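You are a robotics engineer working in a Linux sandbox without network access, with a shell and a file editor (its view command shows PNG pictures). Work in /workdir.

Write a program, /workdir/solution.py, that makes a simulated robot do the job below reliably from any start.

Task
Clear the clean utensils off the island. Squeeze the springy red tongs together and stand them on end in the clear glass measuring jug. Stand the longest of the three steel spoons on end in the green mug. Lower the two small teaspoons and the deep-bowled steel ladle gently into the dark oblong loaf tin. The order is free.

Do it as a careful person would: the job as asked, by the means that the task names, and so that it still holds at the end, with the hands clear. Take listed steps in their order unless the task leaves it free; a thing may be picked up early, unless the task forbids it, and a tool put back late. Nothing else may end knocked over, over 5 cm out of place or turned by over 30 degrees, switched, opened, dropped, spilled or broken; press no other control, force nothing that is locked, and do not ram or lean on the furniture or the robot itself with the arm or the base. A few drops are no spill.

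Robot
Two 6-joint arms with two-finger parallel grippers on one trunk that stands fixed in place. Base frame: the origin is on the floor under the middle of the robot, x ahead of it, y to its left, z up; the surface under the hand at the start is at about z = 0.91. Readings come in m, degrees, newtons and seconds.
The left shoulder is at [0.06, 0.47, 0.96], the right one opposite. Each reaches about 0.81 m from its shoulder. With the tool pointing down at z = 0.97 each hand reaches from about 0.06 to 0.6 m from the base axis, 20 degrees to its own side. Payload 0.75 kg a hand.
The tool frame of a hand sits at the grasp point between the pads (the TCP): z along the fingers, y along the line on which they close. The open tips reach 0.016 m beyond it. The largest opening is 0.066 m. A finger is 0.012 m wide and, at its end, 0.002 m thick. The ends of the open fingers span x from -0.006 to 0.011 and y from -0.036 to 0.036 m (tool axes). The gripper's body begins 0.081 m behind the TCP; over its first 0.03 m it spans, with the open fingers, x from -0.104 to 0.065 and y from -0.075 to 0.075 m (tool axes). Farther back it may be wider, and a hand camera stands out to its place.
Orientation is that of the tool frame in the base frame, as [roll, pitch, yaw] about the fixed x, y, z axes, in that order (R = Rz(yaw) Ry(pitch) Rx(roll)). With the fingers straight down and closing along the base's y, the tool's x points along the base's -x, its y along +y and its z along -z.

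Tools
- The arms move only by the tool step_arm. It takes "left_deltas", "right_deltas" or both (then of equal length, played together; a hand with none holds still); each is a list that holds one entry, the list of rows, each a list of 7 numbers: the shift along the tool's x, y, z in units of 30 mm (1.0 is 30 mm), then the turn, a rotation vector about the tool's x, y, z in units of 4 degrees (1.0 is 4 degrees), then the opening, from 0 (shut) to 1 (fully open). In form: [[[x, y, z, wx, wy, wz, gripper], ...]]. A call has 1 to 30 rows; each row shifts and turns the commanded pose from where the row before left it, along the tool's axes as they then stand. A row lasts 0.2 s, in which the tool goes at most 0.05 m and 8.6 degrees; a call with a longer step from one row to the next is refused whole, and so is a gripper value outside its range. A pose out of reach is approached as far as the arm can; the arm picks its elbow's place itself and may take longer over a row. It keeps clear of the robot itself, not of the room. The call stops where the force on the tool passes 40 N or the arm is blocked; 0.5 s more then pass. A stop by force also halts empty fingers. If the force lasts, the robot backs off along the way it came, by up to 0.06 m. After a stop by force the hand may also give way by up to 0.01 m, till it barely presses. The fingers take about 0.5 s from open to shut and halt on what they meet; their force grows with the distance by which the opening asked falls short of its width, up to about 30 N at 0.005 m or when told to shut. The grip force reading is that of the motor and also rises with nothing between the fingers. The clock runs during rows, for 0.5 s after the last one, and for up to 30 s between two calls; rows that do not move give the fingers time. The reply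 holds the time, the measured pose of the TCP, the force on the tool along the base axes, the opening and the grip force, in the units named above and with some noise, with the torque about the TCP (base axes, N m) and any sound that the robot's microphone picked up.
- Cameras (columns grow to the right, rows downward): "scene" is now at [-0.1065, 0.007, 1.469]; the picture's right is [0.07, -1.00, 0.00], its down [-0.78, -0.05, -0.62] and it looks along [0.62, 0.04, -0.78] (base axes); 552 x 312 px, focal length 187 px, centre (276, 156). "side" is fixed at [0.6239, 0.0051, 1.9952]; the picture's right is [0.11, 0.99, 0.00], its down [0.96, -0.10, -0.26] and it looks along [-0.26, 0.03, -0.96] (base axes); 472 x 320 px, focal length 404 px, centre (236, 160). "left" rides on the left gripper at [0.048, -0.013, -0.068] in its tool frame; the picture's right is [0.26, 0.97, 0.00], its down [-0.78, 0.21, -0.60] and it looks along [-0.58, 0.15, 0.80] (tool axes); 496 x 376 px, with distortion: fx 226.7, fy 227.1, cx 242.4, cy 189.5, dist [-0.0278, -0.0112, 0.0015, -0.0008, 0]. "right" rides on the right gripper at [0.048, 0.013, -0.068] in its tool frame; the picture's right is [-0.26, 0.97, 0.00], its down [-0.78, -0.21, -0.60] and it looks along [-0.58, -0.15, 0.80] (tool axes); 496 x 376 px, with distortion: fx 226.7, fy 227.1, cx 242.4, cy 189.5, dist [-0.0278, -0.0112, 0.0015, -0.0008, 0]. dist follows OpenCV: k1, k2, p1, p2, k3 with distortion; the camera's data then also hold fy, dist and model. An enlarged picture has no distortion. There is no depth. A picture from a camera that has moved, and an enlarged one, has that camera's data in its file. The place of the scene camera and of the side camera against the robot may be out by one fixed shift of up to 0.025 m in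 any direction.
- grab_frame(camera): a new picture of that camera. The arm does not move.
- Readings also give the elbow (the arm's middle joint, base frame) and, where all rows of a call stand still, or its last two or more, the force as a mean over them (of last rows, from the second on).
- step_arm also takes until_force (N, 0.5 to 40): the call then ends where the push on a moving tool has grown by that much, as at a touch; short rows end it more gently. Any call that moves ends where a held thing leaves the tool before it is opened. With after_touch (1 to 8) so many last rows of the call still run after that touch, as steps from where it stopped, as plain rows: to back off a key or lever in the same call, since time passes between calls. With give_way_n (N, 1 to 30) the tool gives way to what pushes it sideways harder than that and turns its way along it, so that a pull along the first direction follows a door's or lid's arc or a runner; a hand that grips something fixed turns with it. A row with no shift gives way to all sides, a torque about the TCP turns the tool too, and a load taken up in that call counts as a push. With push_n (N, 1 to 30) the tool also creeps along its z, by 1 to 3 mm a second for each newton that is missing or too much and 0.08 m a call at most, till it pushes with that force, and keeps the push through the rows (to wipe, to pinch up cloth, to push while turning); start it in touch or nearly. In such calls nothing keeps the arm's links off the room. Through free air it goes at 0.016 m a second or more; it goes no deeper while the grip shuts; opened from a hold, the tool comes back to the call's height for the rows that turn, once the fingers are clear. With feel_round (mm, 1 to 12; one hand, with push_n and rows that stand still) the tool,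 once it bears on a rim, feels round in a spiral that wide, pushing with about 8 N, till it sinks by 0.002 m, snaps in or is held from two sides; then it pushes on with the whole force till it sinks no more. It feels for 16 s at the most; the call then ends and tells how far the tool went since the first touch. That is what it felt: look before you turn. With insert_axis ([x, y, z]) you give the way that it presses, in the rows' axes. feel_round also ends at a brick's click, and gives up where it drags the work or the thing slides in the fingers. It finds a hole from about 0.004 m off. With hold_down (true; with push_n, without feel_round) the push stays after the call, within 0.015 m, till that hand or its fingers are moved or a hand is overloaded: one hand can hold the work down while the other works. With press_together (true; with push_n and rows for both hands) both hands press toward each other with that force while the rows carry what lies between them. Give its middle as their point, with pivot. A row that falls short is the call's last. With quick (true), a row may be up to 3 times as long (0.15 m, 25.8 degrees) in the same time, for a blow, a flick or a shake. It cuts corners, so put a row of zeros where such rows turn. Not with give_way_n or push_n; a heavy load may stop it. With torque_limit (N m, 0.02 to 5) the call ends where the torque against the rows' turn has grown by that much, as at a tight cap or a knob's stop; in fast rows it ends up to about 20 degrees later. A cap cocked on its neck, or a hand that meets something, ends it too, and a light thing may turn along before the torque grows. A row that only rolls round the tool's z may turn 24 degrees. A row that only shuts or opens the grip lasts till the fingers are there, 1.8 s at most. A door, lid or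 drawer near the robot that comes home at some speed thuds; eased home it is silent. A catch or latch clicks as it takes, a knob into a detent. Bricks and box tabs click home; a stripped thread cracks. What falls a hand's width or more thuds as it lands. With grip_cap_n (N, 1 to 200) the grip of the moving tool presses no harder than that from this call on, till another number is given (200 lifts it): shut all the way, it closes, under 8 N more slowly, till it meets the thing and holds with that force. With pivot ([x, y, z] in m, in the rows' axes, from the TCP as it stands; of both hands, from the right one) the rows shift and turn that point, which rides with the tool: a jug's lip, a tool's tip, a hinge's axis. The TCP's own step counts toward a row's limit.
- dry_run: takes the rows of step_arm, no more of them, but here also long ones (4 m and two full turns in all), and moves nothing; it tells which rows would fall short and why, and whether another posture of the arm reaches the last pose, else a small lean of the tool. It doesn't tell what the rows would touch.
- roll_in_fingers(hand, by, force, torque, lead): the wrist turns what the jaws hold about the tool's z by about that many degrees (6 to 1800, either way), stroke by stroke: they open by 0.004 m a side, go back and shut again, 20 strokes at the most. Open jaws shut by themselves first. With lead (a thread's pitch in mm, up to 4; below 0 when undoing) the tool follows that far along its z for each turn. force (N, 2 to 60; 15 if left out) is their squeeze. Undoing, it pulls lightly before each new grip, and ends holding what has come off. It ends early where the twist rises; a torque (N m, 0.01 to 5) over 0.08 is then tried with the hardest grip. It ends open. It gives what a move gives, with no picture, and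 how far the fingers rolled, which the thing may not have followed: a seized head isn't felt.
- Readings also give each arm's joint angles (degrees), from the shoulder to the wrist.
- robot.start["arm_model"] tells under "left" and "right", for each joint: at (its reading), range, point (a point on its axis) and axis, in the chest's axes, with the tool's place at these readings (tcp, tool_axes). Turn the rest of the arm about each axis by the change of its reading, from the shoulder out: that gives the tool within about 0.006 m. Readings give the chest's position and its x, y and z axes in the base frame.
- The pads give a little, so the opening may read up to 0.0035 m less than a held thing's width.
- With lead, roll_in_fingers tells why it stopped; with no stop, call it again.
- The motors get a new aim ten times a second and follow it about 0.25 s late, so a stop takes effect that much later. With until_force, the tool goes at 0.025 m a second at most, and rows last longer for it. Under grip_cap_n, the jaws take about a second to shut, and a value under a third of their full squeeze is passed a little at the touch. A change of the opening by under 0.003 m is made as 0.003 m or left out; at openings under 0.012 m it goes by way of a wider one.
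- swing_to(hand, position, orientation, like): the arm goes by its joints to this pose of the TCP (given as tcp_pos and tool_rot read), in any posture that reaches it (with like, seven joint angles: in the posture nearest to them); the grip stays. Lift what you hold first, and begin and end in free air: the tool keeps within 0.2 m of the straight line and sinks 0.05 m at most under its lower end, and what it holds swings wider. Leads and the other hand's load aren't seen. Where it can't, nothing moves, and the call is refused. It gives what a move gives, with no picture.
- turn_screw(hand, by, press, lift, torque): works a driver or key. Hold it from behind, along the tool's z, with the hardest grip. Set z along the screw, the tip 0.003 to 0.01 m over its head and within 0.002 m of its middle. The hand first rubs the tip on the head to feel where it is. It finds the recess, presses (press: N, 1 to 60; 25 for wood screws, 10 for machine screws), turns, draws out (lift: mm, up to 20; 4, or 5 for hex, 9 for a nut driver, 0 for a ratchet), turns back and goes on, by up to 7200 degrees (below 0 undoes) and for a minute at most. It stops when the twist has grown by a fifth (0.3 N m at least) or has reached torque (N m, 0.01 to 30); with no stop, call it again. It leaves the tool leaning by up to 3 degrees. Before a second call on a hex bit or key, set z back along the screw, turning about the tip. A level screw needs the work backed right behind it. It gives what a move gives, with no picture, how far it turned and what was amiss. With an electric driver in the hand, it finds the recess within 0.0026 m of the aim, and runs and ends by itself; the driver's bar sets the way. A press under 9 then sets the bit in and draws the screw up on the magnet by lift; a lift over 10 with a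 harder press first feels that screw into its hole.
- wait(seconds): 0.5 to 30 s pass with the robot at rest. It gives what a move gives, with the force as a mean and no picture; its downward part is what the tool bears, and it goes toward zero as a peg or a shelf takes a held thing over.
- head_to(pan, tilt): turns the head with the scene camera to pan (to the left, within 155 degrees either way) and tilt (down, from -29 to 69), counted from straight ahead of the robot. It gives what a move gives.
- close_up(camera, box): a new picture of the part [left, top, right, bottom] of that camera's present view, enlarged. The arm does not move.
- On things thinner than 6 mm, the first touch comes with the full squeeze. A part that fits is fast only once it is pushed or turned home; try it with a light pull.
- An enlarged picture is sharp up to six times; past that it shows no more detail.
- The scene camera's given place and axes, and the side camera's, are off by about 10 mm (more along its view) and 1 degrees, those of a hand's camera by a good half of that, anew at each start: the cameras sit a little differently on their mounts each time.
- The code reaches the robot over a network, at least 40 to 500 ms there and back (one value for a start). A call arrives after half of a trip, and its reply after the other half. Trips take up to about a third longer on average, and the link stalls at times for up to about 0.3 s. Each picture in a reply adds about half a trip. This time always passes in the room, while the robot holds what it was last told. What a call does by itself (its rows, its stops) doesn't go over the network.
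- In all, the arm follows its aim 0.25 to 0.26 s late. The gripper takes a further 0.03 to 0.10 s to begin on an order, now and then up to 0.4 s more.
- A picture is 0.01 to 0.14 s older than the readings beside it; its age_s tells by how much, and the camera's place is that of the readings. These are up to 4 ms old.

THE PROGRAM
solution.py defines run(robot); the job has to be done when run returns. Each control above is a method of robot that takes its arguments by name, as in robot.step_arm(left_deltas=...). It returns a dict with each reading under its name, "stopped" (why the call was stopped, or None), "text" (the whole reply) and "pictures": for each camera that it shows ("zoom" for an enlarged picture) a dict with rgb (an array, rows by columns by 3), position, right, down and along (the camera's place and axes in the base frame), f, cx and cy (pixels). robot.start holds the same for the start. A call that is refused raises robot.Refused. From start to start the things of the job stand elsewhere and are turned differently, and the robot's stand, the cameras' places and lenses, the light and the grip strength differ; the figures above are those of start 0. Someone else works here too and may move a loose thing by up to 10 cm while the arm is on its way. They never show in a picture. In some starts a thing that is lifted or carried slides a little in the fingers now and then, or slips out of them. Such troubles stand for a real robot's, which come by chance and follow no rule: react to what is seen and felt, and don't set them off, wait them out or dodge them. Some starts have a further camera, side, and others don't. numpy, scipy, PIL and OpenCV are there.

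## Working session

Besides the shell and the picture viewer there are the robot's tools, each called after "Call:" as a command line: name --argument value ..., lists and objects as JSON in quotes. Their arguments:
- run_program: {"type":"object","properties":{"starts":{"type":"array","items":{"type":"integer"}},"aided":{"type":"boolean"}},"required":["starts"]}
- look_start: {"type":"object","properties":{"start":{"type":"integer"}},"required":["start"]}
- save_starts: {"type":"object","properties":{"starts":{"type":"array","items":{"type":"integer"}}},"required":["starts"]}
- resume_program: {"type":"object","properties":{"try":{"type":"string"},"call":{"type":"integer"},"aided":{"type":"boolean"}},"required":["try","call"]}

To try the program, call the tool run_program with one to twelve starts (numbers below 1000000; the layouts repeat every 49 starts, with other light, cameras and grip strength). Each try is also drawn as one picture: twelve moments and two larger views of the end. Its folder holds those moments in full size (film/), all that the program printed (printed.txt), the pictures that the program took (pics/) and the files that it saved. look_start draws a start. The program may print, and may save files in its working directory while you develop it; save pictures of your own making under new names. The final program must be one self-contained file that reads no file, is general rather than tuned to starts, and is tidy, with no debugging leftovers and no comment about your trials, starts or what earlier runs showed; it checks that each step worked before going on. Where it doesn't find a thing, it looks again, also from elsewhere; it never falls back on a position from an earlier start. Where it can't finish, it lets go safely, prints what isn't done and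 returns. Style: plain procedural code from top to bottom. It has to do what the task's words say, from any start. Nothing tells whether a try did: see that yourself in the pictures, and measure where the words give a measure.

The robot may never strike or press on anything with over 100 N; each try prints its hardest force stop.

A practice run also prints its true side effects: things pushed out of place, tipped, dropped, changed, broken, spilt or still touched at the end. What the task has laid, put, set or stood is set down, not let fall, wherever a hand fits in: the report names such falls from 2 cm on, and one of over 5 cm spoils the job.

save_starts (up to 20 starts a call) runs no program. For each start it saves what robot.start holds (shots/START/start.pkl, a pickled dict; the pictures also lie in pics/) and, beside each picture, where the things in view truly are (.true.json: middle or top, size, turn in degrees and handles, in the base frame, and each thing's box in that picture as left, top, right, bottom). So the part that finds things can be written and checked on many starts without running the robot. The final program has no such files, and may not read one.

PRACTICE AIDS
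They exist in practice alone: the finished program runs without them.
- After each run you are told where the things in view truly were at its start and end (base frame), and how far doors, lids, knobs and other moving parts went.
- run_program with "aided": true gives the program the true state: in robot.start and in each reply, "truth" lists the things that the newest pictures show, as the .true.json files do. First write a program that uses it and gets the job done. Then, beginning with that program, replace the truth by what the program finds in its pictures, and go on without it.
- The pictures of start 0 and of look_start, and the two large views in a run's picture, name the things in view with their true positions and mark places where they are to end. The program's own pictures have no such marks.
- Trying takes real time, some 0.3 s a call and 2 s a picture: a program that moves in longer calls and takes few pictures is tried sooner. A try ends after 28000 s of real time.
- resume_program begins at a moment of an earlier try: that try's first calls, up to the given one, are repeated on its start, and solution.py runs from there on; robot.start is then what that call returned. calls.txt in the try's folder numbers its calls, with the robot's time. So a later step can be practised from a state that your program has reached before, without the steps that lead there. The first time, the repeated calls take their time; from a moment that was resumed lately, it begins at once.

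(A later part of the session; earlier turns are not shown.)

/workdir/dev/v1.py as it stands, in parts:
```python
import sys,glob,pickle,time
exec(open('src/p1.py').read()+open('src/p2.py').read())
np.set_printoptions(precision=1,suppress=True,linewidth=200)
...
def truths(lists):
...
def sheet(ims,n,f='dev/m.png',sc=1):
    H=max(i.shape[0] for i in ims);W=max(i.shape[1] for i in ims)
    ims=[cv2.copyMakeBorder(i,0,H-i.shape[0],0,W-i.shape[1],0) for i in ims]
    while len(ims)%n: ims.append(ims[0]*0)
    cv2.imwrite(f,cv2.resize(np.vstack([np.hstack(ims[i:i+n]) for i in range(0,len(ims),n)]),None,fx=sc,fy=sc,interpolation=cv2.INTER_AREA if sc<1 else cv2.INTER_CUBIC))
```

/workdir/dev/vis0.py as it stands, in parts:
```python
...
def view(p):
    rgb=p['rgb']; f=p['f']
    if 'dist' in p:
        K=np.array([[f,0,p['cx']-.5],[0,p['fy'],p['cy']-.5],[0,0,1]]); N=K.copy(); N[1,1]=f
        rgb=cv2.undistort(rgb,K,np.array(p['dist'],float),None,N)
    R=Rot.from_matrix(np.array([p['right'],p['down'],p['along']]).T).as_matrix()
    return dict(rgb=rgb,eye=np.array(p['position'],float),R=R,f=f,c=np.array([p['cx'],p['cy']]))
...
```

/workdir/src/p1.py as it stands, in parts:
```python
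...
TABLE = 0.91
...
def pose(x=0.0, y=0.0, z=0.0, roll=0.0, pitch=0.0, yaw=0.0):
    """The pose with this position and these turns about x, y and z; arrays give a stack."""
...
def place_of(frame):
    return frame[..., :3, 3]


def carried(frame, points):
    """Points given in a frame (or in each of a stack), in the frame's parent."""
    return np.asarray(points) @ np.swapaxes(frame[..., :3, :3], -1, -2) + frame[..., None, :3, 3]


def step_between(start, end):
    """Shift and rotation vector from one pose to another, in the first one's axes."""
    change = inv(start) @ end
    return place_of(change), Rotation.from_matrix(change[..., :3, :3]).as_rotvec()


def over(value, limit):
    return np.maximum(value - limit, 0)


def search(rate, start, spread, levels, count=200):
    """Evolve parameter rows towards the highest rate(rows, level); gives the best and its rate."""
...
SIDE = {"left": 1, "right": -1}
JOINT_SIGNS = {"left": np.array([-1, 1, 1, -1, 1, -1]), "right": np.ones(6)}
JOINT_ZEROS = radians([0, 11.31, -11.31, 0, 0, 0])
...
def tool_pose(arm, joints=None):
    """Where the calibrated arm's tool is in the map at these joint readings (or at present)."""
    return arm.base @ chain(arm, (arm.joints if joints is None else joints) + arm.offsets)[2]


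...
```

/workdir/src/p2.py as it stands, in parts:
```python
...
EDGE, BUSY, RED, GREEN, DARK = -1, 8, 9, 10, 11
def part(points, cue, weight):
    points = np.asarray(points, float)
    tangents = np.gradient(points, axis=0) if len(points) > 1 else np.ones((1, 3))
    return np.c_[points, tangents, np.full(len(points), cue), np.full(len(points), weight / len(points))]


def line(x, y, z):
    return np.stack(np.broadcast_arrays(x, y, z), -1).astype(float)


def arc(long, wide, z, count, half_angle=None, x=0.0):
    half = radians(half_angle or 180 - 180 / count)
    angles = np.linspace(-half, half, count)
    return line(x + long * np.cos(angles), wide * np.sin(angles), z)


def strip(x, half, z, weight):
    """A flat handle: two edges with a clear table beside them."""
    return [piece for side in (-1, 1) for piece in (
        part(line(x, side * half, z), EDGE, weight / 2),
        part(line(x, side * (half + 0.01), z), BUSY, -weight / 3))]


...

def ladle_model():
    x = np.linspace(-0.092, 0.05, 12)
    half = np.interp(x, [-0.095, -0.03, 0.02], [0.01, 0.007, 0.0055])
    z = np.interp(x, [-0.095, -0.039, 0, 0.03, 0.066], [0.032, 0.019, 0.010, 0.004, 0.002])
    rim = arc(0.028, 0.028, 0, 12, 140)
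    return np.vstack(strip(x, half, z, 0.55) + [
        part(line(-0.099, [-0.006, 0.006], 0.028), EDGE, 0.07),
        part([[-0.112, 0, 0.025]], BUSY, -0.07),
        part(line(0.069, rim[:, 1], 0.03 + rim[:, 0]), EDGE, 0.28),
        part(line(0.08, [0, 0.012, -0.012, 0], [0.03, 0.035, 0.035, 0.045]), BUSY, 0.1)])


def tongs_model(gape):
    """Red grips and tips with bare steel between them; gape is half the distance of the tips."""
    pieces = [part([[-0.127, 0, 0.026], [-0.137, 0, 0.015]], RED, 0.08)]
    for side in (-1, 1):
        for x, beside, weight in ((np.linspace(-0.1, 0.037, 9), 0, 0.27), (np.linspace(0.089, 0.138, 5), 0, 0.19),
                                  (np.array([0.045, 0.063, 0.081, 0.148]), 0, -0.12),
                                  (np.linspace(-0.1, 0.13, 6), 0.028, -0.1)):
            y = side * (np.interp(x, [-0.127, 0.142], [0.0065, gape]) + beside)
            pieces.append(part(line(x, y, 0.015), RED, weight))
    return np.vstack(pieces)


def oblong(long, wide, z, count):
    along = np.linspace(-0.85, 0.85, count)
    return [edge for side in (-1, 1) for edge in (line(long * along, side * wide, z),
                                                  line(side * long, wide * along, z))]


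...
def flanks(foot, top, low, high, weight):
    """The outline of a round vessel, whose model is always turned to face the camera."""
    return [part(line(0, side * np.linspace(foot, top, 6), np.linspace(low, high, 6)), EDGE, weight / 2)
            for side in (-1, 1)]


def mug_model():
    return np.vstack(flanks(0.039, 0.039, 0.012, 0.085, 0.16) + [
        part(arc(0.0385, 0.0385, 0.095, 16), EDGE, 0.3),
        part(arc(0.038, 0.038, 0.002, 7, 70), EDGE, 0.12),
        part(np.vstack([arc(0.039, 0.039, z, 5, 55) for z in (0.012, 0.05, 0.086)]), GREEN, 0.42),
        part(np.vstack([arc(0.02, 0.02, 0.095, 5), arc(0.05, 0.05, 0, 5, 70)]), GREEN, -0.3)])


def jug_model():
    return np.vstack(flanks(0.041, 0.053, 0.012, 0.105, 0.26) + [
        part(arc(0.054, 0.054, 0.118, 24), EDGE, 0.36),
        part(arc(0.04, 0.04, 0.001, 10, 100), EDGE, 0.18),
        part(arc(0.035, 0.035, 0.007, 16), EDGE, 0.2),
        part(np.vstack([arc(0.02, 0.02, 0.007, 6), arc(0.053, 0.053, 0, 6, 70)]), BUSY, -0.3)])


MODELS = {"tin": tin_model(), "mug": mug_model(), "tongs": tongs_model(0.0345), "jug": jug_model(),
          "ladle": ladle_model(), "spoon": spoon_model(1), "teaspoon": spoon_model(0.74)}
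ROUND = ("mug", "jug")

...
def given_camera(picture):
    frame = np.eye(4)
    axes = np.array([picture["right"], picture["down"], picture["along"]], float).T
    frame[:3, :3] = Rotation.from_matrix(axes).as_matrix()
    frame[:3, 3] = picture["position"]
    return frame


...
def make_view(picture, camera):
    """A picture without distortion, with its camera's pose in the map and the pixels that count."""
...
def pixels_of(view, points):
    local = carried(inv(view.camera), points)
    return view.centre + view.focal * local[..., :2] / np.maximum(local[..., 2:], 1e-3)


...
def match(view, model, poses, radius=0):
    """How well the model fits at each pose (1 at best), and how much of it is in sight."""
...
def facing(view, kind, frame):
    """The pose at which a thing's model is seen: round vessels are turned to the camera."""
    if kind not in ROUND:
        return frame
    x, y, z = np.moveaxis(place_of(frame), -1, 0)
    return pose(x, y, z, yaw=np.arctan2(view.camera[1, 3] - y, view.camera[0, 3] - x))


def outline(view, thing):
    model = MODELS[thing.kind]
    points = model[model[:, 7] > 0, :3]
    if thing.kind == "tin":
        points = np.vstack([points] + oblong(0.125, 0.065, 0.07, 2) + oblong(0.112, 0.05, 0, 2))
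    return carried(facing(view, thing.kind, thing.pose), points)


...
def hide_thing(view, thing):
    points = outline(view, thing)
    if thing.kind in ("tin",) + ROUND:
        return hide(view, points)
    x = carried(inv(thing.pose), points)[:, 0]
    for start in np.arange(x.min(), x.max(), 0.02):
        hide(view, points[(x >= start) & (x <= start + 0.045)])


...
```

View /workdir/dev/m.png

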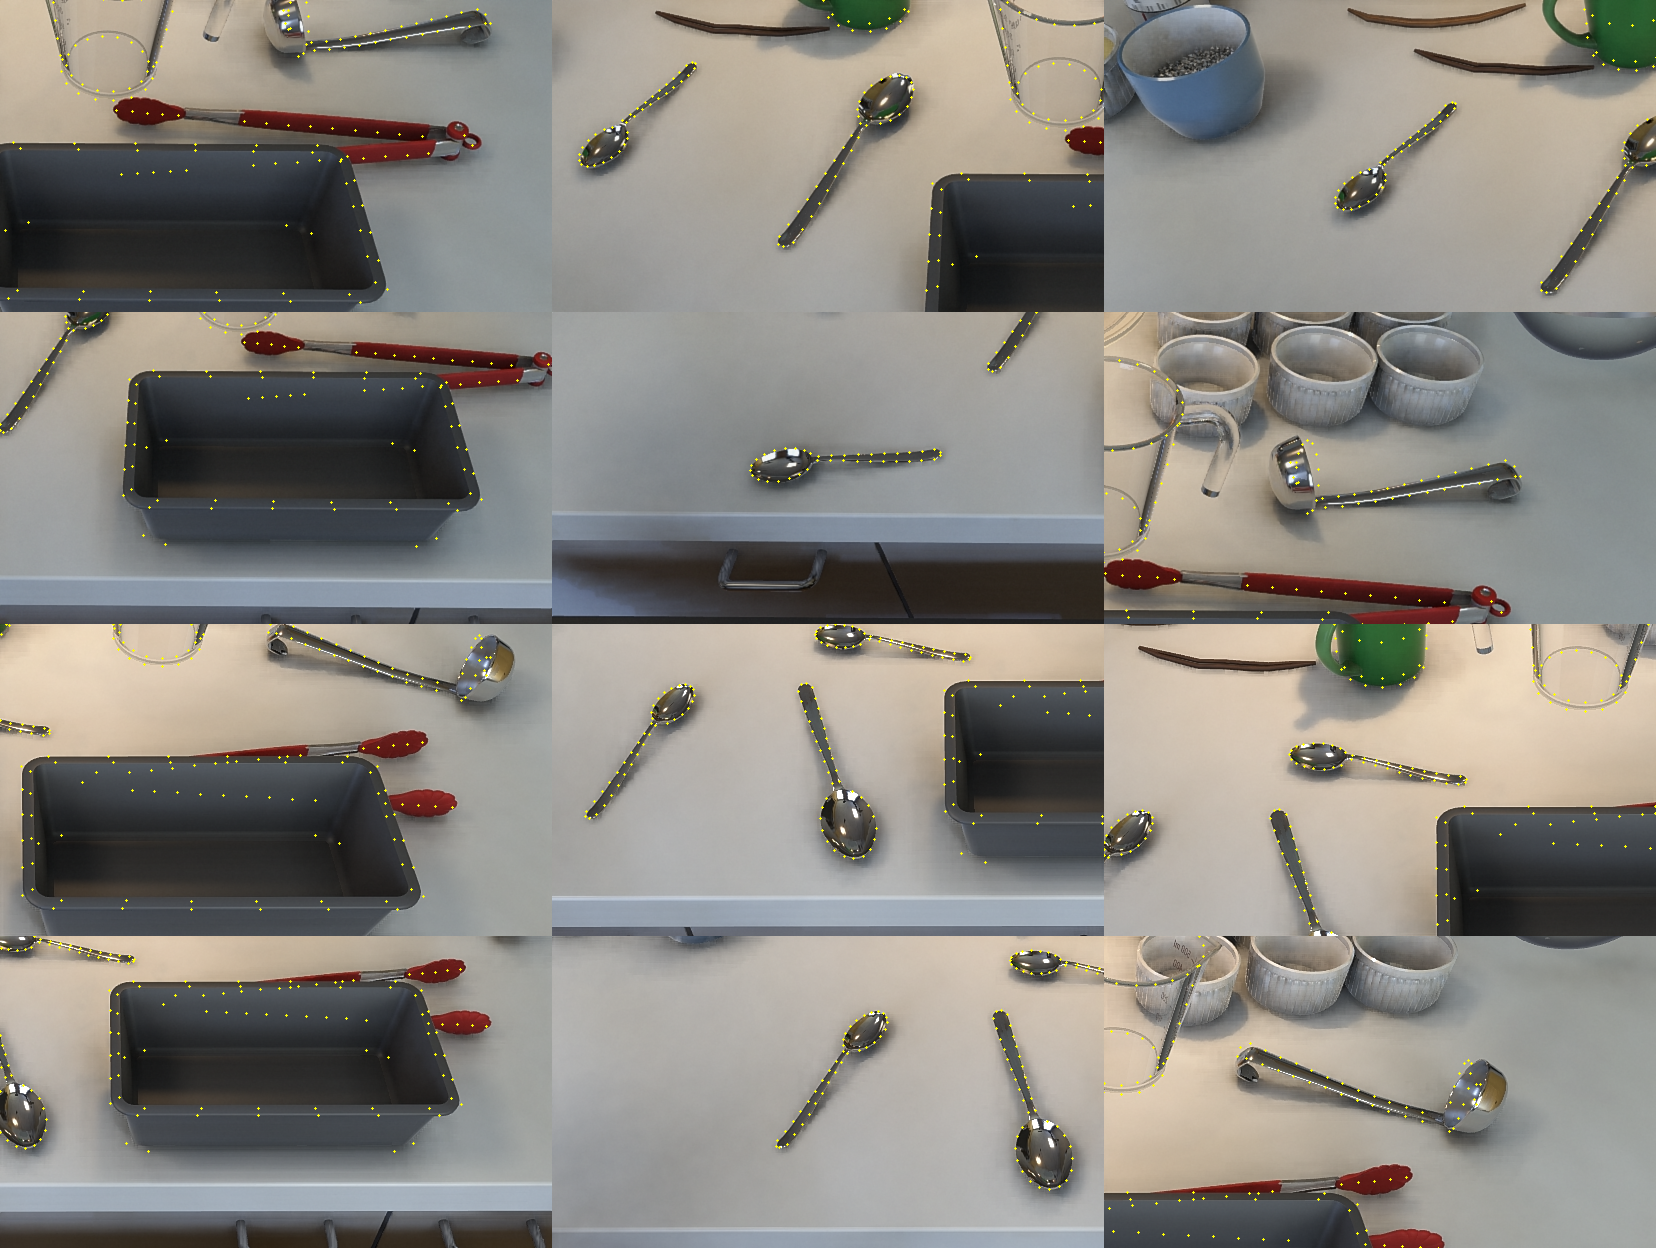

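```bash
cd /workdir && cat > dev/v3.py <<'E'
exec(open('dev/v1.py').read())
CAM=pickle.load(open('dev/cam006.pkl','rb')); ims=[]
def grid(v,t,xs,zs,y,sc,c):
    im=cv2.resize(v.rgb[:,:,::-1],None,fx=sc,fy=sc,interpolation=cv2.INTER_CUBIC)
    for x in xs:
        for z in zs:
            u=pixels_of(v,carried(t.pose,[[x,y(x),z]]))[0]*sc; cv2.circle(im,(int(u[0]),int(u[1])),2,(0,255,255) if abs(x*100%5)>.01 and abs(x*100%5-5)>.01 else (0,255,0),-1)
    u=(pixels_of(v,carried(t.pose,[c]))[0]*sc).astype(int); im=cv2.copyMakeBorder(im,600,600,600,600,0)
    return im[u[1]+600-170:u[1]+600+170,u[0]+600-470:u[0]+600+470]
for s,k in((0,'ladle'),(2,'ladle'),(43,'ladle'),(16,'ladle'),(6,'tongs'),(33,'tongs')):
    L=pickle.load(open(f'runs/006_start{s}/log.pkl','rb')); T=truths([l[2].get('truth',[]) for l in L]); t=[t for t in T if t.kind==k][0]
    V=[make_view(l[2]['pictures']['zoom'],CAM[s]) for l in L if l[0]=='close_up'][2:]
    v=min(V,key=lambda v:norm(pixels_of(v,[place_of(t.pose)])[0]-[276,156]))
    print(s,k,degrees(np.arctan2(t.pose[1,0],t.pose[0,0])))
    if k=='ladle': ims.append(grid(v,t,np.arange(-.1,.101,.01),[0,.03,.06],lambda x:0,3.5,[0,0,.03]))
    else: ims.append(grid(v,t,np.arange(-.14,.151,.01),[0,.03],lambda x:np.interp(x,[-.127,.142],[.0065,.0345]),2.4,[0,0,.02]))
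sheet(ims,2)
E
python dev/v3.py; python - <<'E'
import json
for t in json.load(open('/workdir/shots/0/pics/000_scene.true.json')) if 0 else []: print(t)
import pickle
L=pickle.load(open('/workdir/runs/006_start0/log.pkl','rb'))
print([t for t in L[0][2]['truth'] if t['name'] in('tongs','sauce ladle')])
E
```

```text
0 ladle 72.0
2 ladle -86.0
43 ladle 89.99999999999999
16 ladle -96.00000000000001
6 tongs 92.0
33 tongs -89.00000000000001
[{'name': 'tongs', 'centre': [0.419, -0.321, 0.925], 'size': [0.269, 0.045, 0.03], 'yaw': 94.0, 'tilt': 0, 'foot_top_z': [0.91, 0.94], 'handles': [[0.436, -0.352, 0.925]]}, {'name': 'sauce ladle', 'centre': [0.532, -0.356, 0.94], 'size': [0.201, 0.056, 0.059], 'yaw': 72.0, 'tilt': 0, 'foot_top_z': [0.91, 0.969], 'handles': [[0.519, -0.392, 0.929]]}]
```

View /workdir/dev/m.png

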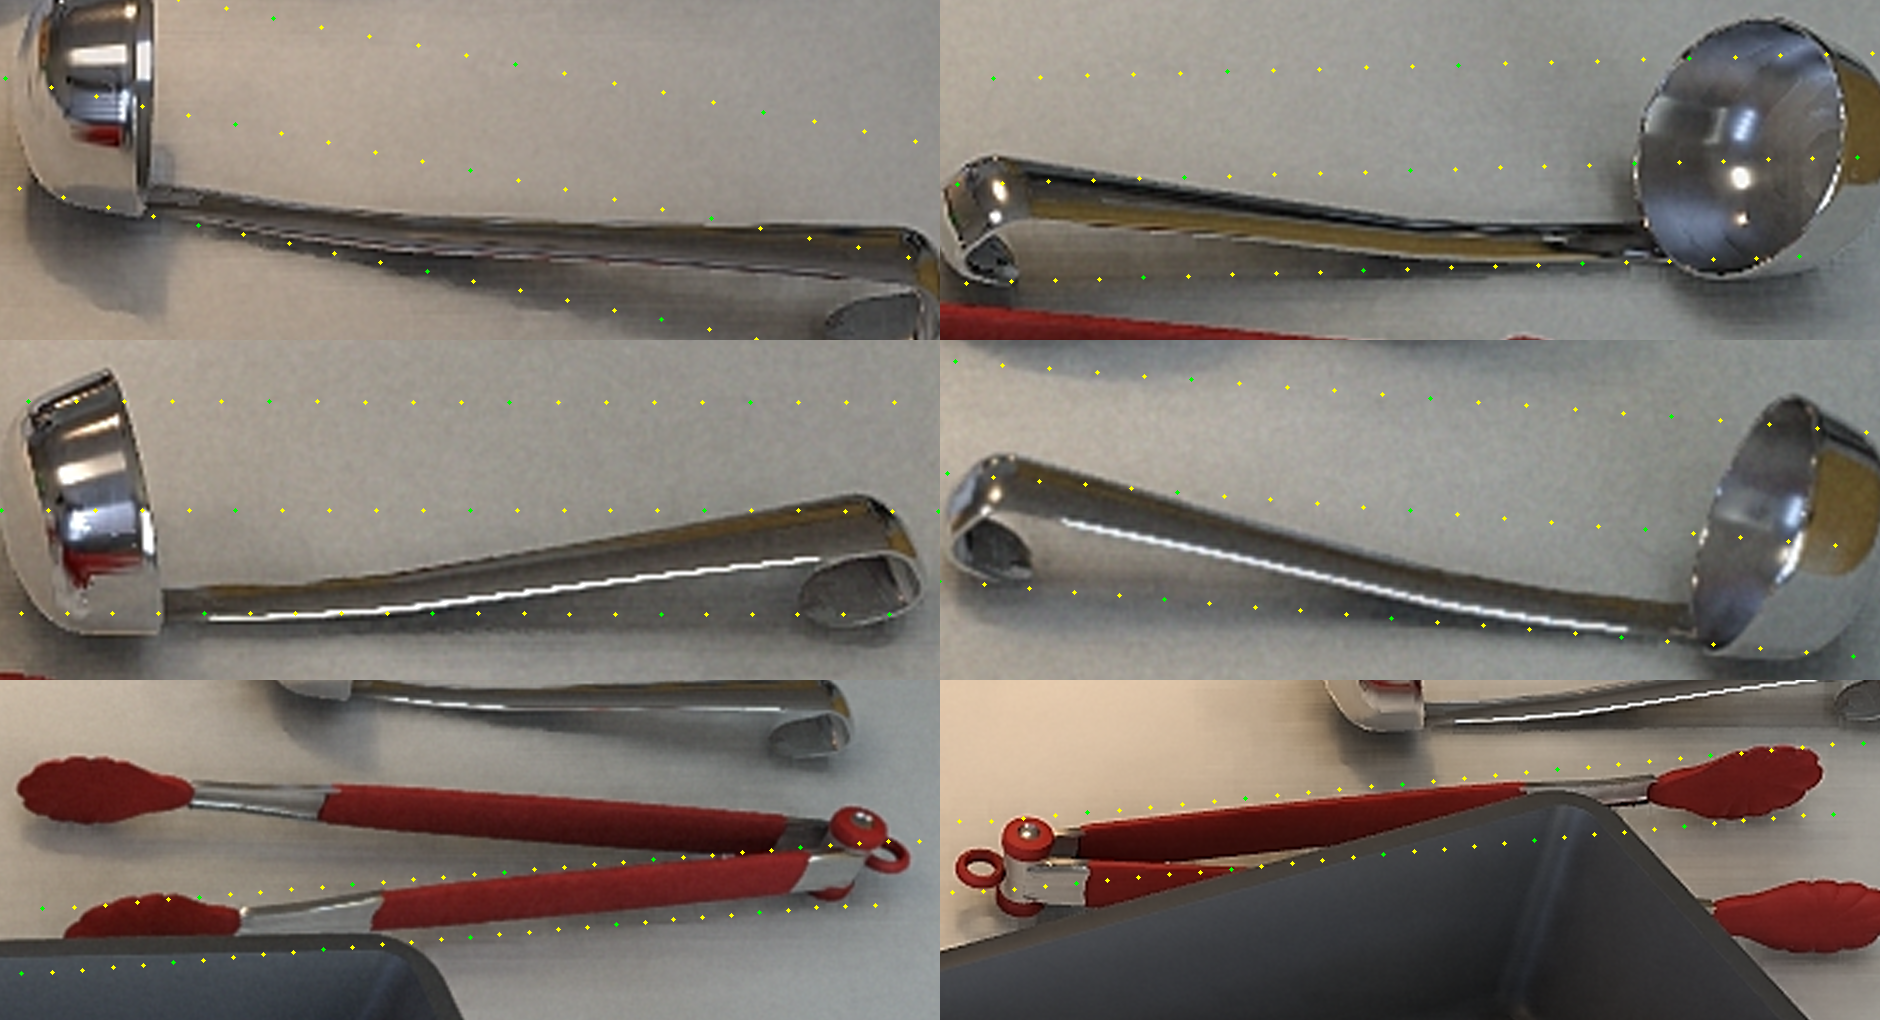

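```bash
cd /workdir && python - <<'E'
s=open('src/p2.py').read()
a=s.index('def ladle_model'); b=s.index('def oblong')
s=s[:a]+'''def ladle_model():
    x = np.linspace(-0.08, 0.05, 12)
    half = np.interp(x, [-0.08, -0.03, 0.02], [0.0095, 0.007, 0.0055])
    z = np.interp(x, [-0.08, -0.05, -0.02, 0, 0.02, 0.05], [0.031, 0.023, 0.0135, 0.008, 0.004, 0.002])
    rim = carried(pose(0.07, 0, 0.03, pitch=radians(-70)), arc(0.028, 0.028, 0, 14, 150))
    return np.vstack(strip(x, half, z, 0.5) + [
        part(line(-0.1, [-0.006, 0.006], 0.022), EDGE, 0.06),
        part([[-0.114, 0, 0.022]], BUSY, -0.07),
        part(rim, EDGE, 0.3),
        part(line(0.1, [-0.006, 0.006], 0.025), EDGE, 0.04),
        part(line(0.085, [0, 0.012, -0.012, 0], [0.03, 0.035, 0.035, 0.045]), BUSY, 0.1)])


def tongs_model(gape):
    """Red grips and tips with bare steel between them; gape is half the distance of the tips."""
    pieces = [part([[-0.125, 0, 0.028], [-0.14, 0, 0.015]], RED, 0.08)]
    for side in (-1, 1):
        for x, beside, weight in ((np.linspace(-0.099, 0.037, 16), 0, 0.27), (np.linspace(0.09, 0.135, 8), 0, 0.19),
                                  (np.array([0.044, 0.046, 0.081, 0.083, 0.142, 0.146]), 0, -0.14),
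                                  (np.linspace(-0.1, 0.13, 6), 0.028, -0.1)):
            y = side * (np.interp(x, [-0.127, 0.142], [0.0065, gape]) + beside)
            across, up = np.resize([[-0.002, -0.007], [0.002, 0.007], [0.002, -0.007], [-0.002, 0.007]], (len(x), 2)).T
            pieces.append(part(line(x, y + across, 0.015 + up), RED, weight))
    return np.vstack(pieces)


'''+s[b:]
open('src/p2.py','w').write(s)
E
cat > src/p3.py <<'E'
# ---------------------------------------------------------------- calibration

FINGER_PATCHES = ([[-40, 70], [172, 76], [172, 140], [10, 400], [-40, 400]],
                  [[318, 122], [340, 122], [540, 235], [540, 400], [348, 400], [300, 165]])


def hide_fingers(view, arm):
    for patch in FINGER_PATCHES:
        corners = np.array(patch) if arm.name == "left" else np.array(patch) * [-1, 1] + [485, 8]
        cv2.fillPoly(view.seen, [corners.astype(np.int32)], 0)


def unhidden(view, thing, things):
    """The model of a thing in the map, without the points that the tin or the mug cover."""
    frame = facing(view, thing.kind, thing.pose)
    model = MODELS[thing.kind].copy()
    model[:, :3], model[:, 3:6] = carried(frame, model[:, :3]), model[:, 3:6] @ frame[:3, :3].T
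    eye = place_of(view.camera)
    for other in things:
        nearer = norm(place_of(other.pose) - eye) < norm(place_of(frame) - eye) or thing.kind not in VESSELS
        if other.kind in ("tin", "mug") and other is not thing and nearer:
            hull = cv2.convexHull(pixels_of(view, outline(view, other)).astype(np.float32))
            model = model[[cv2.pointPolygonTest(hull, tuple(pixel), True) < -2
                           for pixel in pixels_of(view, model[:, :3])]]
    return model


def register(view, things):
    """Find a hand camera's true pose from the mapped things in its picture; gives their pixels."""
    for spread, levels, count in (([0.012] * 3 + [0.06] * 3, [6, 6, 3, 3, 3, 1, 1], 2000),
                                  ([0.003] * 3 + [0.008] * 3, [1, 1, 1, 0, 0, 0, 0, 0, 0, 0, 0, 0], 400)):
        model, camera = np.vstack([unhidden(view, thing, things) for thing in things]), view.camera

        def rate(rows, radius):
            return match(view, model, camera @ inv(pose(*rows.T)) @ inv(camera), radius)[0]

        view.camera = camera @ pose(*search(rate, np.zeros(6), spread, levels, count)[0])
    points = np.array([row[:3] for row in model[model[:, 7] > 0][::9]
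                       if match(view, np.r_[row[:7], 1][None], np.eye(4))[1]]).reshape(-1, 3)
    score, in_sight = match(view, model, np.eye(4))
    quality = (score - 0.25 * (over(model[:, 7], 0).sum() - in_sight)) / max(in_sight, 2)
    return points, quality


def calibrate(arm):
    """Fit the arm's joint offsets, its place in the map and its camera's seat to what it saw and felt."""
    usual = np.array([0.05] * 6 + [0.015] * 3 + [0.012] * 3 + [0.005] * 3 + [0.008] * 3)
    sighted = np.array([joints for joints, _, _ in arm.sightings])

    def adopt(values):
        values = values * usual
        arm.offsets, arm.seat = values[:6], pose(*values[12:])
        arm.base = pose(0.4, 0, TABLE) @ pose(*values[6:12]) @ pose(-0.4, 0, -TABLE)

    def misses(values):
        adopt(values)
        errors = [values]
        for camera, (_, points, rays) in zip(tool_pose(arm, sighted) @ arm.mount @ arm.seat, arm.sightings):
            local = carried(inv(camera), points)
            errors.append((local[:, :2] / local[:, 2:] - rays).ravel() / 0.012)
        errors += [[(tool_pose(arm, joints) @ tip)[2, 3] / 0.002 - TABLE / 0.002] for joints, tip in arm.touches]
        return np.concatenate(errors)

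    adopt(least_squares(misses, np.zeros(18), loss="soft_l1", f_scale=1.5).x)


E
sed -i 's/^ROUND = ("mug", "jug")/ROUND = ("mug", "jug")\nVESSELS = ("tin",) + ROUND/; s/if thing.kind in ("tin",) + ROUND:/if thing.kind in VESSELS:/' src/p2.py
sed -i "s#open('src/p2.py').read())#open('src/p2.py').read()+open('src/p3.py').read())#" dev/v1.py
cat >> dev/v1.py <<'E'
def joints_of(h,r): return radians(np.delete(r[h+'_joint angles'],2))*JOINT_SIGNS[h]+JOINT_ZEROS
def read_pose(h,r): return pose(*r[h+'_tcp_pos'],*radians(r[h+'_tool_rot']))
E
cat > dev/v4.py <<'E'
exec(open('dev/v1.py').read())
cv2.setNumThreads(1)
OLD=pickle.load(open('dev/reg.pkl','rb')); OUT={}
for d in sorted(glob.glob('runs/006_start*'))[int(sys.argv[1])::2]:
    s=int(d.split('start')[1]); L=pickle.load(open(d+'/log.pkl','rb')); T=truths([l[2].get('truth',[]) for l in L]); t0=time.time()
    for i,l in enumerate(L):
        if l[0]=='grab_frame' and l[1]['camera']!='scene':
            h=l[1]['camera']; p=l[2]['pictures'][h]; r=[x[2] for x in L[:i] if h+'_tcp_pos' in x[2]][-1]
            v=make_view(p,given_camera(p)); hide_fingers(v,SimpleNamespace(name=h)); pts,Q=register(v,T)
            O=OUT.setdefault((s,h),[]); o=OLD[s,h][len(O)]
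            O.append(dict(i=i,q=joints_of(h,r),mount=inv(read_pose(h,r))@given_camera(p),cam=v.camera,pts=pts,Q=Q,d=norm(place_of(v.camera)-o['eye']-o['x'][:3])))
    print(s,'%.0fs'%(time.time()-t0),' '.join('%.2f/%d/%.0f'%(o['Q'],len(o['pts']),o['d']*1000) for h in SIDE for o in OUT[s,h]),flush=True)
pickle.dump(OUT,open(f'dev/reg2_{sys.argv[1]}.pkl','wb'))
E
export OMP_NUM_THREADS=1 OPENBLAS_NUM_THREADS=1; python dev/v4.py 0 & python dev/v4.py 1; wait
```

```text
0 6s 0.41/32/4 0.42/20/3 0.41/35/3 0.46/35/3 0.45/21/7 0.55/28/5 0.47/28/5 0.51/24/3 0.49/19/6 0.57/25/2
1 7s 0.42/30/2 0.36/35/3 0.36/33/1 0.38/26/4 0.55/22/4 0.38/35/4 0.42/37/2 0.43/35/2 0.44/30/2 0.48/24/10
13 6s 0.43/33/4 0.43/33/2 0.47/37/2 0.48/35/2 0.49/18/13 0.42/21/1 0.42/34/10 0.45/35/3 0.45/27/13 0.44/23/5
16 6s 0.43/34/6 0.36/35/5 0.43/26/4 0.39/21/5 0.46/26/5 0.41/31/3 0.50/25/3 0.50/30/4 0.54/30/2 0.40/30/10
2 6s 0.39/33/2 0.42/31/4 0.45/35/2 0.47/31/6 0.47/26/5 0.51/31/1 0.44/33/1 0.49/25/4 0.45/19/5 0.51/25/8
20 6s 0.38/32/4 0.42/30/1 0.39/34/6 0.45/30/1 0.49/21/2 0.46/27/0 0.44/32/3 0.46/26/8 0.43/25/2 0.49/17/2
25 6s 0.40/31/6 0.38/33/3 0.39/24/6 0.44/23/12 0.53/18/10 0.45/32/7 0.45/25/1 0.50/35/5 0.49/27/6 0.52/22/5
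33 6s 0.46/29/2 0.44/30/4 0.52/35/4 0.48/32/5 0.46/28/8 0.49/30/7 0.50/32/6 0.50/31/5 0.48/30/11 0.52/27/3
41 6s 0.43/30/1 0.42/30/3 0.44/21/9 0.43/17/16 0.57/19/2 0.46/27/2 0.43/34/2 0.45/32/4 0.50/26/4 0.45/24/14
43 6s 0.45/30/3 0.40/37/3 0.46/32/6 0.45/26/3 0.52/22/2 0.31/32/5 0.37/28/1 0.40/34/7 0.43/29/10 0.37/25/12
6 6s 0.35/31/3 0.44/27/4 0.43/36/4 0.41/37/7 0.49/25/16 0.46/30/4 0.48/28/4 0.47/22/7 0.40/16/20 0.52/27/4
7 6s 0.44/32/3 0.50/23/2 0.53/39/1 0.48/36/4 0.53/23/4 0.49/32/4 0.51/23/4 0.56/26/4 0.55/30/3 0.62/20/1
```

```bash
cd /workdir && export OMP_NUM_THREADS=1 OPENBLAS_NUM_THREADS=1 && cat > dev/v5.py <<'E'
exec(open('dev/v1.py').read())
CAM=pickle.load(open('dev/cam006.pkl','rb')); REG={**pickle.load(open('dev/reg2_0.pkl','rb')),**pickle.load(open('dev/reg2_1.pkl','rb'))}
# per model group: gather score over a grid of deformations, summed over views
GR={}
for k,m in MODELS.items():
    key=np.c_[m[:,6],m[:,7]]; cut=[0]+[i for i in range(1,len(m)) if (key[i]!=key[i-1]).any()]+[len(m)]
    g={}
    for a,b in zip(cut,cut[1:]):
        if m[a,6]==EDGE: g.setdefault(round(m[a,7],6),[]).extend(range(a,b))
    GR[k]=list(g.values())
    if k=='tongs': GR[k]=[list(range(len(m)))]
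D=np.arange(-4,4.1,1)/1000
ACC={}
for d in sorted(glob.glob('runs/006_start*')):
    s=int(d.split('start')[1]); L=pickle.load(open(d+'/log.pkl','rb')); T=truths([l[2].get('truth',[]) for l in L])
    V=[('s',make_view(l[2]['pictures']['zoom'],CAM[s])) for l in L if l[0]=='close_up'][2:]
    for h in SIDE:
        for o in REG[s,h]:
            v=make_view(L[o['i']][2]['pictures'][h],o['cam']); hide_fingers(v,SimpleNamespace(name=h)); V.append(('h',v))
    for c,v in V:
        seen0=v.seen.copy()
        for t in T:
            v.seen=seen0.copy()
            if t.kind not in VESSELS:
                for o in T:
                    if o.kind in('tin','mug'): hide_thing(v,o)
            F=facing(v,t.kind,t.pose)
            if match(v,MODELS[t.kind],F)[1]<0.5: continue
            for gi,g in enumerate(GR[t.kind]):
                m=MODELS[t.kind][g]; mid=(m[:,:3].max(0)+m[:,:3].min(0))/2; half=np.maximum((m[:,:3].max(0)-m[:,:3].min(0))/2,1e-4)
                if t.kind in ROUND: mid[:2]=0; half[:2]=np.hypot(m[:,0],m[:,1]).max()
                gx,gy,gz=np.meshgrid(D,D,D,indexing='ij'); A=pose(gx,gy,gz).reshape(-1,4,4)
                B=np.tile(np.eye(4),(len(D)**3,1,1)); B[:,0,0]+=gx.ravel()/half[0]*(half[0]>.005); B[:,1,1]+=(gx if t.kind in ROUND else gy).ravel()/half[1]; B[:,0,3]=-mid[0]*(B[:,0,0]-1); B[:,2,3]=gz.ravel()
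                for nm,X in(('shift',A),('grow',B)):
                    ACC[t.kind,gi,nm,c]=ACC.get((t.kind,gi,nm,c),0)+match(v,m,F@X)[0]
for k in MODELS:
    for gi,g in enumerate(GR[k]):
        m=MODELS[k][g]; out=''
        for nm in('shift','grow'):
            for c in 'sh':
                S=ACC[k,gi,nm,c]; w=np.exp((S/S.max()-1)*60); P=np.c_[gx.ravel(),gy.ravel(),gz.ravel()]*1000
                out+=' %s-%s %s %.2f'%(nm,c,w@P/w.sum(),S[len(S)//2]/S.max())
        print(k,len(g),(m[0,:3]*1000).round(),out)
E
time python dev/v5.py
```

```text
tin 24 [-106.  -65.   70.]  shift-s [ 0. -0. -0.] 1.00 shift-h [-0. -0. -0.] 1.00 grow-s [ 0. -0.  0.] 1.00 grow-h [ 0.  0. -0.] 1.00
mug 12 [  0. -39.  12.]  shift-s [-2.9 -0.  -1.3] 0.90 shift-h [-0.9  0.3 -2.1] 0.97 grow-s [-0.2  0.  -1.1] 0.94 grow-h [-1.3  0.  -2.5] 0.92
mug 16 [-38.  -8.  95.]  shift-s [ 0.2  0.2 -0.2] 0.99 shift-h [1.9 0.7 0.6] 0.97 grow-s [-0.9 -0.  -0.8] 0.96 grow-h [ 1.  -0.  -0.2] 0.95
mug 7 [ 13. -36.   2.]  shift-s [-3.  -0.6 -0.9] 0.64 shift-h [-1.   0.3 -0.6] 0.99 grow-s [-1.8  0.   0.1] 0.61 grow-h [-1.9 -0.  -1.9] 0.95
tongs 74 [-125.    0.   28.]  shift-s [ 0.  -0.7  2. ] 0.93 shift-h [ 0.9 -0.1 -0. ] 1.00 grow-s [-1.3 -1.   2.6] 0.92 grow-h [-0.9 -1.1 -0.1] 1.00
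jug 12 [  0. -41.  12.]  shift-s [-1.5  0.  -0.7] 0.95 shift-h [-0.2 -0.  -0.3] 1.00 grow-s [-1.   0.  -3.4] 0.90 grow-h [-0.3  0.  -0.9] 1.00
jug 24 [-54.  -7. 118.]  shift-s [-1.   0.3  2.1] 0.99 shift-h [-1.3 -0.2 -0.9] 1.00 grow-s [-1.7  0.   1.9] 0.97 grow-h [-0.2  0.   0.1] 1.00
jug 10 [ -7. -39.   1.]  shift-s [-1.3  0.8  2.5] 0.48 shift-h [-3.   0.4 -1.6] 0.90 grow-s [ 1. -0.  4.] 0.47 grow-h [-1.2  0.   0.3] 0.95
jug 16 [-34.  -7.   7.]  shift-s [-2.5  2.   1.7] 0.65 shift-h [ 2.4 -2.7  0.4] 0.83 grow-s [3.5 0.  0.2] 0.55 grow-h [ 3.9  0.  -3.8] 0.72
ladle 24 [-80. -10.  31.]  shift-s [-0.1 -0.2 -1.7] 0.92 shift-h [-1.3  0.2 -0.5] 1.00 grow-s [ 2.1 -2.5  0. ] 0.85 grow-h [ 0.1 -1.3 -0.5] 1.00
ladle 2 [-100.   -6.   22.]  shift-s [ 2.   1.2 -2.1] 0.67 shift-h [-0.  -1.8 -0.4] 0.97 grow-s [-0.  -2.9 -1.3] 0.74 grow-h [ 0.  -3.8  0. ] 0.87
ladle 14 [ 62. -14.   7.]  shift-s [1.2 0.7 3.9] 0.81 shift-h [ 0.5 -0.8  2.3] 0.96 grow-s [0.2 0.5 3. ] 0.86 grow-h [-0.4 -1.   2. ] 0.96
ladle 2 [100.  -6.  25.]  shift-s [-1.9 -0.9  1.5] 0.51 shift-h [-0.2  3.6 -3.9] 0.81 grow-s [-0.   0.1  3.7] 0.68 grow-h [-0.  -2.5 -3.9] 0.85
spoon 20 [-88.  -6.   2.]  shift-s [-1.8 -0.   0.1] 0.98 shift-h [-0.1 -0.   0.1] 1.00 grow-s [-2.8 -0.7  0.7] 0.93 grow-h [-2.6 -0.   0.1] 0.98
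spoon 2 [-94.  -2.   3.]  shift-s [ 0.   0.1 -1. ] 0.92 shift-h [ 0.  -0.  -0.2] 1.00 grow-s [-0. -2. -1.] 0.76 grow-h [ 0.  -2.  -0.8] 0.90
spoon 16 [ 37. -10.  13.]  shift-s [ 0.1  0.  -0. ] 1.00 shift-h [ 0.1 -0.1 -0.2] 1.00 grow-s [-0.4 -0.9  0.8] 0.99 grow-h [-0.4 -0.1 -0. ] 1.00
teaspoon 20 [-65.  -4.   2.]  shift-s [-0.9 -0.   0.3] 0.99 shift-h [ 0.1 -0.   0.2] 1.00 grow-s [-3.  -0.3  0.5] 0.95 grow-h [-3.   0.1  0.2] 0.97
teaspoon 2 [-70.  -1.   2.]  shift-s [ 0.9 -0.1  0.9] 0.95 shift-h [ 0.1 -0.  -0. ] 1.00 grow-s [-0.  -1.4 -0. ] 0.80 grow-h [-0.  -1.4 -0.2] 0.94
teaspoon 16 [27. -7. 10.]  shift-s [-0.  0. -0.] 1.00 shift-h [-0.1  0.1 -0.7] 1.00 grow-s [-0.1 -0.3  0.1] 1.00 grow-h [-0.5 -0.1 -0.7] 1.00
real	0m12.045s
user	0m11.607s
sys	0m0.651s
```

```bash
cd /workdir && export OMP_NUM_THREADS=1 OPENBLAS_NUM_THREADS=1 && cat > dev/v6.py <<'E'
exec(open('dev/v1.py').read())
CAM=pickle.load(open('dev/cam006.pkl','rb')); REG={**pickle.load(open('dev/reg2_0.pkl','rb')),**pickle.load(open('dev/reg2_1.pkl','rb'))}
r,z=np.meshgrid(np.arange(0.025,0.062,0.0005),np.arange(0.13,-0.008,-0.0005)); B=np.tile(np.eye(4),(r.size,1,1)); B[:,0,0]=B[:,1,1]=r.ravel(); B[:,2,3]=z.ravel()
ACC={};ims=[]
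for d in sorted(glob.glob('runs/006_start*')):
    s=int(d.split('start')[1]); L=pickle.load(open(d+'/log.pkl','rb')); T=truths([l[2].get('truth',[]) for l in L])
    V=[('s',make_view(l[2]['pictures']['zoom'],CAM[s])) for l in L if l[0]=='close_up']
    for h in SIDE:
        for o in REG[s,h]:
            v=make_view(L[o['i']][2]['pictures'][h],o['cam']); hide_fingers(v,SimpleNamespace(name=h)); V.append(('h',v))
    for c,v in V:
        for t in T:
            if t.kind in ROUND:
                F=facing(v,t.kind,t.pose)
                for nm,sg in(('front',1),('back',-1)):
                    a,b=match(v,part(arc(sg,1,0,14,85),EDGE,1),F@B); ACC[t.kind,c,nm]=ACC.get((t.kind,c,nm),0)+a-0.25*(1-b)
for k in sorted(ACC):
    S=ACC[k].reshape(r.shape); pk=(S==cv2.dilate(S,np.ones((9,9))))&(S>0.6*S.max())
    print(k,sorted([(round(float(x/S.max()),2),round(a*1000,1),round(b*1000,1)) for x,a,b in zip(S[pk],r[pk].tolist(),z[pk].tolist())])[::-1][:6])
    ims.append(cv2.applyColorMap((S/S.max()*255).clip(0,255).astype(np.uint8),cv2.COLORMAP_JET))
sheet(ims,8,sc=2.5)
E
time python dev/v6.py
```

```text
('jug', 'h', 'back') [(1.0, 54.5, 117.5), (0.87, 33.0, 8.0), (0.84, 47.5, 121.5), (0.75, 40.0, 1.5), (0.63, 41.5, 7.5)]
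('jug', 'h', 'front') [(1.0, 38.5, 0.5), (0.67, 53.5, 118.0), (0.66, 48.5, 114.0)]
('jug', 's', 'back') [(1.0, 30.0, 16.0), (0.99, 31.5, 12.0), (0.66, 54.0, 120.0), (0.64, 49.0, 119.0), (0.61, 55.5, 113.5)]
('jug', 's', 'front') [(1.0, 40.5, 4.5), (0.65, 54.0, 121.5), (0.65, 48.5, 117.0), (0.62, 47.5, 112.0), (0.6, 53.5, 116.5)]
('mug', 'h', 'back') [(1.0, 37.0, 97.0), (0.99, 34.5, 98.5)]
('mug', 'h', 'front') [(1.0, 36.0, -0.0)]
('mug', 's', 'back') [(1.0, 33.5, 100.0), (0.98, 35.5, 94.5), (0.74, 25.5, 88.0), (0.66, 40.0, 78.5), (0.6, 39.0, 45.5)]
('mug', 's', 'front') [(1.0, 36.0, 2.0)]
real	0m20.995s
user	0m20.003s
sys	0m1.206s
```

```bash
cd /workdir && export OMP_NUM_THREADS=1 OPENBLAS_NUM_THREADS=1 && python - <<'E'
s=open('src/p2.py').read()
s=s.replace("""        part(arc(0.054, 0.054, 0.118, 24), EDGE, 0.36),
        part(arc(0.04, 0.04, 0.001, 10, 100), EDGE, 0.18),
        part(arc(0.035, 0.035, 0.007, 16), EDGE, 0.2),
""","""        part(arc(0.054, 0.054, 0.119, 24), EDGE, 0.38),
        part(arc(0.0385, 0.0385, 0.002, 20), EDGE, 0.36),
""").replace("flanks(0.041, 0.053, 0.012, 0.105, 0.26)","flanks(0.0405, 0.0525, 0.012, 0.105, 0.26)")
s=s.replace("part(arc(0.038, 0.038, 0.002, 7, 70), EDGE, 0.12)","part(arc(0.036, 0.036, 0.001, 7, 70), EDGE, 0.12)").replace("flanks(0.039, 0.039, 0.012,","flanks(0.0378, 0.039, 0.012,")
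s=s.replace("arc(0.0385, 0.0385, 0.095, 16)","arc(0.038, 0.038, 0.0955, 16)").replace("pose(0.07, 0, 0.03, pitch","pose(0.07, 0, 0.032, pitch").replace("[0.0095, 0.007, 0.0055]","[0.0085, 0.006, 0.0048]")
open('src/p2.py','w').write(s)
E
(python dev/v4.py 0 & python dev/v4.py 1; wait) >/dev/null; python dev/v2.py | tail -7
cat > dev/v7.py <<'E'
exec(open('dev/v1.py').read())
REG={**pickle.load(open('dev/reg2_0.pkl','rb')),**pickle.load(open('dev/reg2_1.pkl','rb'))}
def mk(h,O):
    arm=SimpleNamespace(name=h,mount=O[0]['mount'],touches=[],sightings=[])
    for o in O:
        l=carried(inv(o['cam']),o['pts']); arm.sightings.append((o['q'],o['pts'],l[:,:2]/l[:,2:]))
    calibrate(arm); return arm
E=[];t0=time.time();Z=[]
for (s,h),O in sorted(REG.items()):
    a=mk(h,O); 
    e=[]
    for i,o in enumerate(O):
        b=mk(h,O[:i]+O[i+1:]); P=tool_pose(b,o['q']); Q=o['cam']@inv(a.mount@a.seat)
        e.append(np.r_[(place_of(P)-place_of(Q))*1000,degrees(norm(step_between(P,Q)[1]))])
    E.append(e); sb=step_between(np.eye(4),inv(pose(.4,0,TABLE))@a.base@pose(.4,0,TABLE))
    print(s,h[0],degrees(a.offsets),'base',sb[0]*1000,degrees(sb[1]),'seat',place_of(a.seat)*1000,'loo',norm(np.array(e)[:,:3],axis=1))
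print(np.sqrt((np.array(E)**2).mean(0)),(time.time()-t0)/len(REG)/6)
E
python dev/v7.py
```

```text
tongs local x,y,yaw | base x,y | z | scores [-0.1 -0.2  0.2  0.9 -0.5 -3.7 71.1 71.9] sd [ 1.2  1.3  0.7  0.9  1.   7.8 16.9 17. ]
jug local x,y,yaw | base x,y | z | scores [ 0.5 -0.2  0.6  0.5 -0.2 -2.9 41.7 42.8] sd [1.4 1.  2.7 1.4 1.  8.1 4.  4.7]
spoon local x,y,yaw | base x,y | z | scores [ 0.3 -0.   0.2  0.1 -0.4 -5.4 39.3 39.9] sd [0.5 0.3 0.4 0.3 0.5 9.6 6.2 6.5]
mug local x,y,yaw | base x,y | z | scores [ -1.4   0.4   0.1  -1.4   0.4 -15.3  73.   76.2] sd [1.2 0.5 2.5 1.2 0.5 6.7 1.3 1.2]
teaspoon local x,y,yaw | base x,y | z | scores [ 0.1 -0.1  0.1  0.2  0.  -3.9 43.6 44.8] sd [0.6 0.4 0.5 0.6 0.4 4.6 5.9 5.8]
tin local x,y,yaw | base x,y | z | scores [ 0.1 -0.2  0.1 -0.3  0.  -0.6 66.  66.7] sd [0.2 0.6 0.3 0.4 0.2 1.2 3.7 3.3]
ladle local x,y,yaw | base x,y | z | scores [ 0.8  0.8 -1.9 -1.8 -0.2 -8.  41.9 43.2] sd [ 1.2  2.5  1.9  1.7  1.9 12.5  3.2  4.8]
0 l [ 0.3 -0.1 -0.6 -0.2  1.6  1.4] base [ 0.1 -1.6 -4.8] [-0.1  0.5  0. ] seat [1.6 6.2 7.7] loo [4.4 7.3 2.5 2.8 0.9]
0 r [ 2.3  0.9 -0.9 -6.9 -1.4  4.4] base [-6.   2.9 -1.6] [-0.8 -0.1 -0. ] seat [0.1 7.4 2.3] loo [7.7 3.7 1.4 3.8 3.1]
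1 l [ 1.2 -0.4 -0.2 -3.   1.  -1.8] base [-0.5  0.8  1.9] [-0.5  0.7  0.1] seat [-4.4 -0.2  2.6] loo [1.4 1.8 1.9 1.7 0.9]
1 r [ 0.4 -0.1  0.4 -0.1 -2.  -1.6] base [-3.7 -2.2  2.7] [-0.3  0.1 -0. ] seat [ -3.2  -1.8 -10.3] loo [3.7 1.5 5.3 2.4 6.7]
2 l [-0.1  0.4 -0.4  0.2 -2.4 -0.3] base [-10.9   1.3   4.3] [-0.4  0.4  0.1] seat [ 5.   0.6 -7.9] loo [3.  2.5 0.4 4.3 3.3]
2 r [ 0.8 -0.3 -0.2 -2.6 -3.   5.9] base [-14.6   0.7   0.8] [-0.4  0.7 -0.2] seat [ 2.2 -2.8 -6.3] loo [3.4 3.7 1.4 2.6 4.5]
6 l [ 0.9 -0.5  0.4 -1.3  1.4  2.1] base [ 2.  -2.3 -3.2] [-0.   0.4  0. ] seat [-1.1 -0.5  1.7] loo [ 5.7 10.   3.7  3.4  3.2]
6 r [ 1.5 -1.  -0.1 -4.6 -0.7  2.7] base [ -3.4   1.  -10.3] [-1.3  0.6  0. ] seat [ 1.5  1.7 -7.7] loo [3.9 5.1 5.1 6.8 5.2]
7 l [-1.2 -0.5  0.2  3.5 -0.3  2.1] base [-1.6 -2.2  1.7] [-0.1  0.5 -0. ] seat [ 0.1  0.8 -2.4] loo [1.3 4.2 4.5 3.2 5.7]
7 r [ 0.2 -0.   0.4 -0.4  2.6  0.7] base [ 8.5 -0.5  0.7] [-0.5 -0.1  0.2] seat [1.7 6.  5.3] loo [5.2 6.5 3.7 1.1 1.5]
13 l [ 0.7 -0.7  1.1 -1.8 -1.3 -2.9] base [ 0.5 -2.   1.5] [-0.3 -0.   0.1] seat [-0.2 -2.4  9.1] loo [4.3 9.7 4.3 1.9 6.3]
13 r [-1.3  0.1  0.6  4.5 -1.5 -3.2] base [-4.4 -1.8  8.2] [-0.1 -0.1 -0.1] seat [  4.7   0.7 -10. ] loo [ 3.8  5.2 11.3  4.8  3.9]
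16 l [ 0.4 -0.4  0.3 -0.4 -1.3 -0.8] base [-4.1 -4.4  2.4] [-0.5  0.6  0.2] seat [-3.  -0.7 -8.4] loo [4.2 6.9 3.6 6.9 3.3]
16 r [ 0.1  0.1  0.1 -2.1  1.5  3. ] base [ 0.6 10.8  0.8] [ 0.2  0.5 -0.1] seat [ 0.2 -2.7 -3. ] loo [ 6.3  4.9 10.   3.4  2.2]
20 l [ 0.6 -0.1  0.6 -1.5 -0.6  2.2] base [-2.2 -1.6  5.7] [-0.6  0.4  0.1] seat [  0.3   2.4 -13. ] loo [3.8 7.6 2.9 4.  1.2]
20 r [-0.1  0.3 -0.3  0.1  0.9 -1.6] base [-0.1 -0.2  2.7] [-0.1  0.2 -0. ] seat [ 2.3 -3.1 -0.6] loo [ 2.   1.5 10.3  4.8  3.5]
25 l [ 2.3 -0.7  0.2 -8.  -1.4 -2.2] base [ 0.8 10.1 -3.7] [ 0.  -0.1 -0. ] seat [ 0.3 -0.1 -1.7] loo [3.8 6.3 7.8 1.3 4.5]
25 r [-0.1  0.1 -0.7 -0.3 -0.8  3.3] base [-3.  -3.1 -6. ] [-1.2  0.  -0. ] seat [1.  3.1 6.5] loo [ 5.3 10.3  3.7  4.1  4.8]
33 l [ 0.9 -0.6  0.7 -2.4  0.7  1.1] base [ 4.  -2.   2.6] [-0.6  0.3  0. ] seat [-0.8  0.4  2.2] loo [2.9 5.2 3.9 2.2 2.6]
33 r [ 0.2 -0.1 -0.3 -0.6  0.8  0.3] base [ 1.2 -0.  -2. ] [-0.5  0.1  0. ] seat [ 0.7 -0.1 -5.2] loo [6.2 3.9 7.9 3.7 0.6]
41 l [ 1.2 -0.2  0.5 -3.   0.5 -0.9] base [ 0.4 -0.2  7.9] [-0.8  0.6  0.1] seat [2.3 3.2 3.9] loo [3.1 5.2 4.4 1.4 1.1]
41 r [-0.8  0.2 -0.2  2.7 -2.4 -0.1] base [-9.9  1.9  1.1] [-0.1  0.1 -0.2] seat [ 3.3  1.6 -5.8] loo [3.9 2.4 4.  7.2 5.9]
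43 l [-0.  -0.  -0.1 -0.5 -1.5  1.4] base [-5.8  0.4  2.1] [-0.3  0.3  0.1] seat [ 2.4 -2.3 -5.9] loo [2.7 0.8 3.9 1.  1.3]
43 r [-0.1  0.7 -0.  -0.8 -1.2 -0.3] base [-7.8  3.2  3. ] [-0.3  0.1 -0.2] seat [-2.6 -4.6 -2.4] loo [15.3  2.6  1.1  7.2  7.6]
[[3.4 2.6 3.  0.8]
 [3.7 2.3 3.6 0.9]
 [1.9 2.2 4.5 0.6]
 [2.7 2.3 2.  0.7]
 [2.1 2.4 2.5 0.6]] 0.08963633908165826
```

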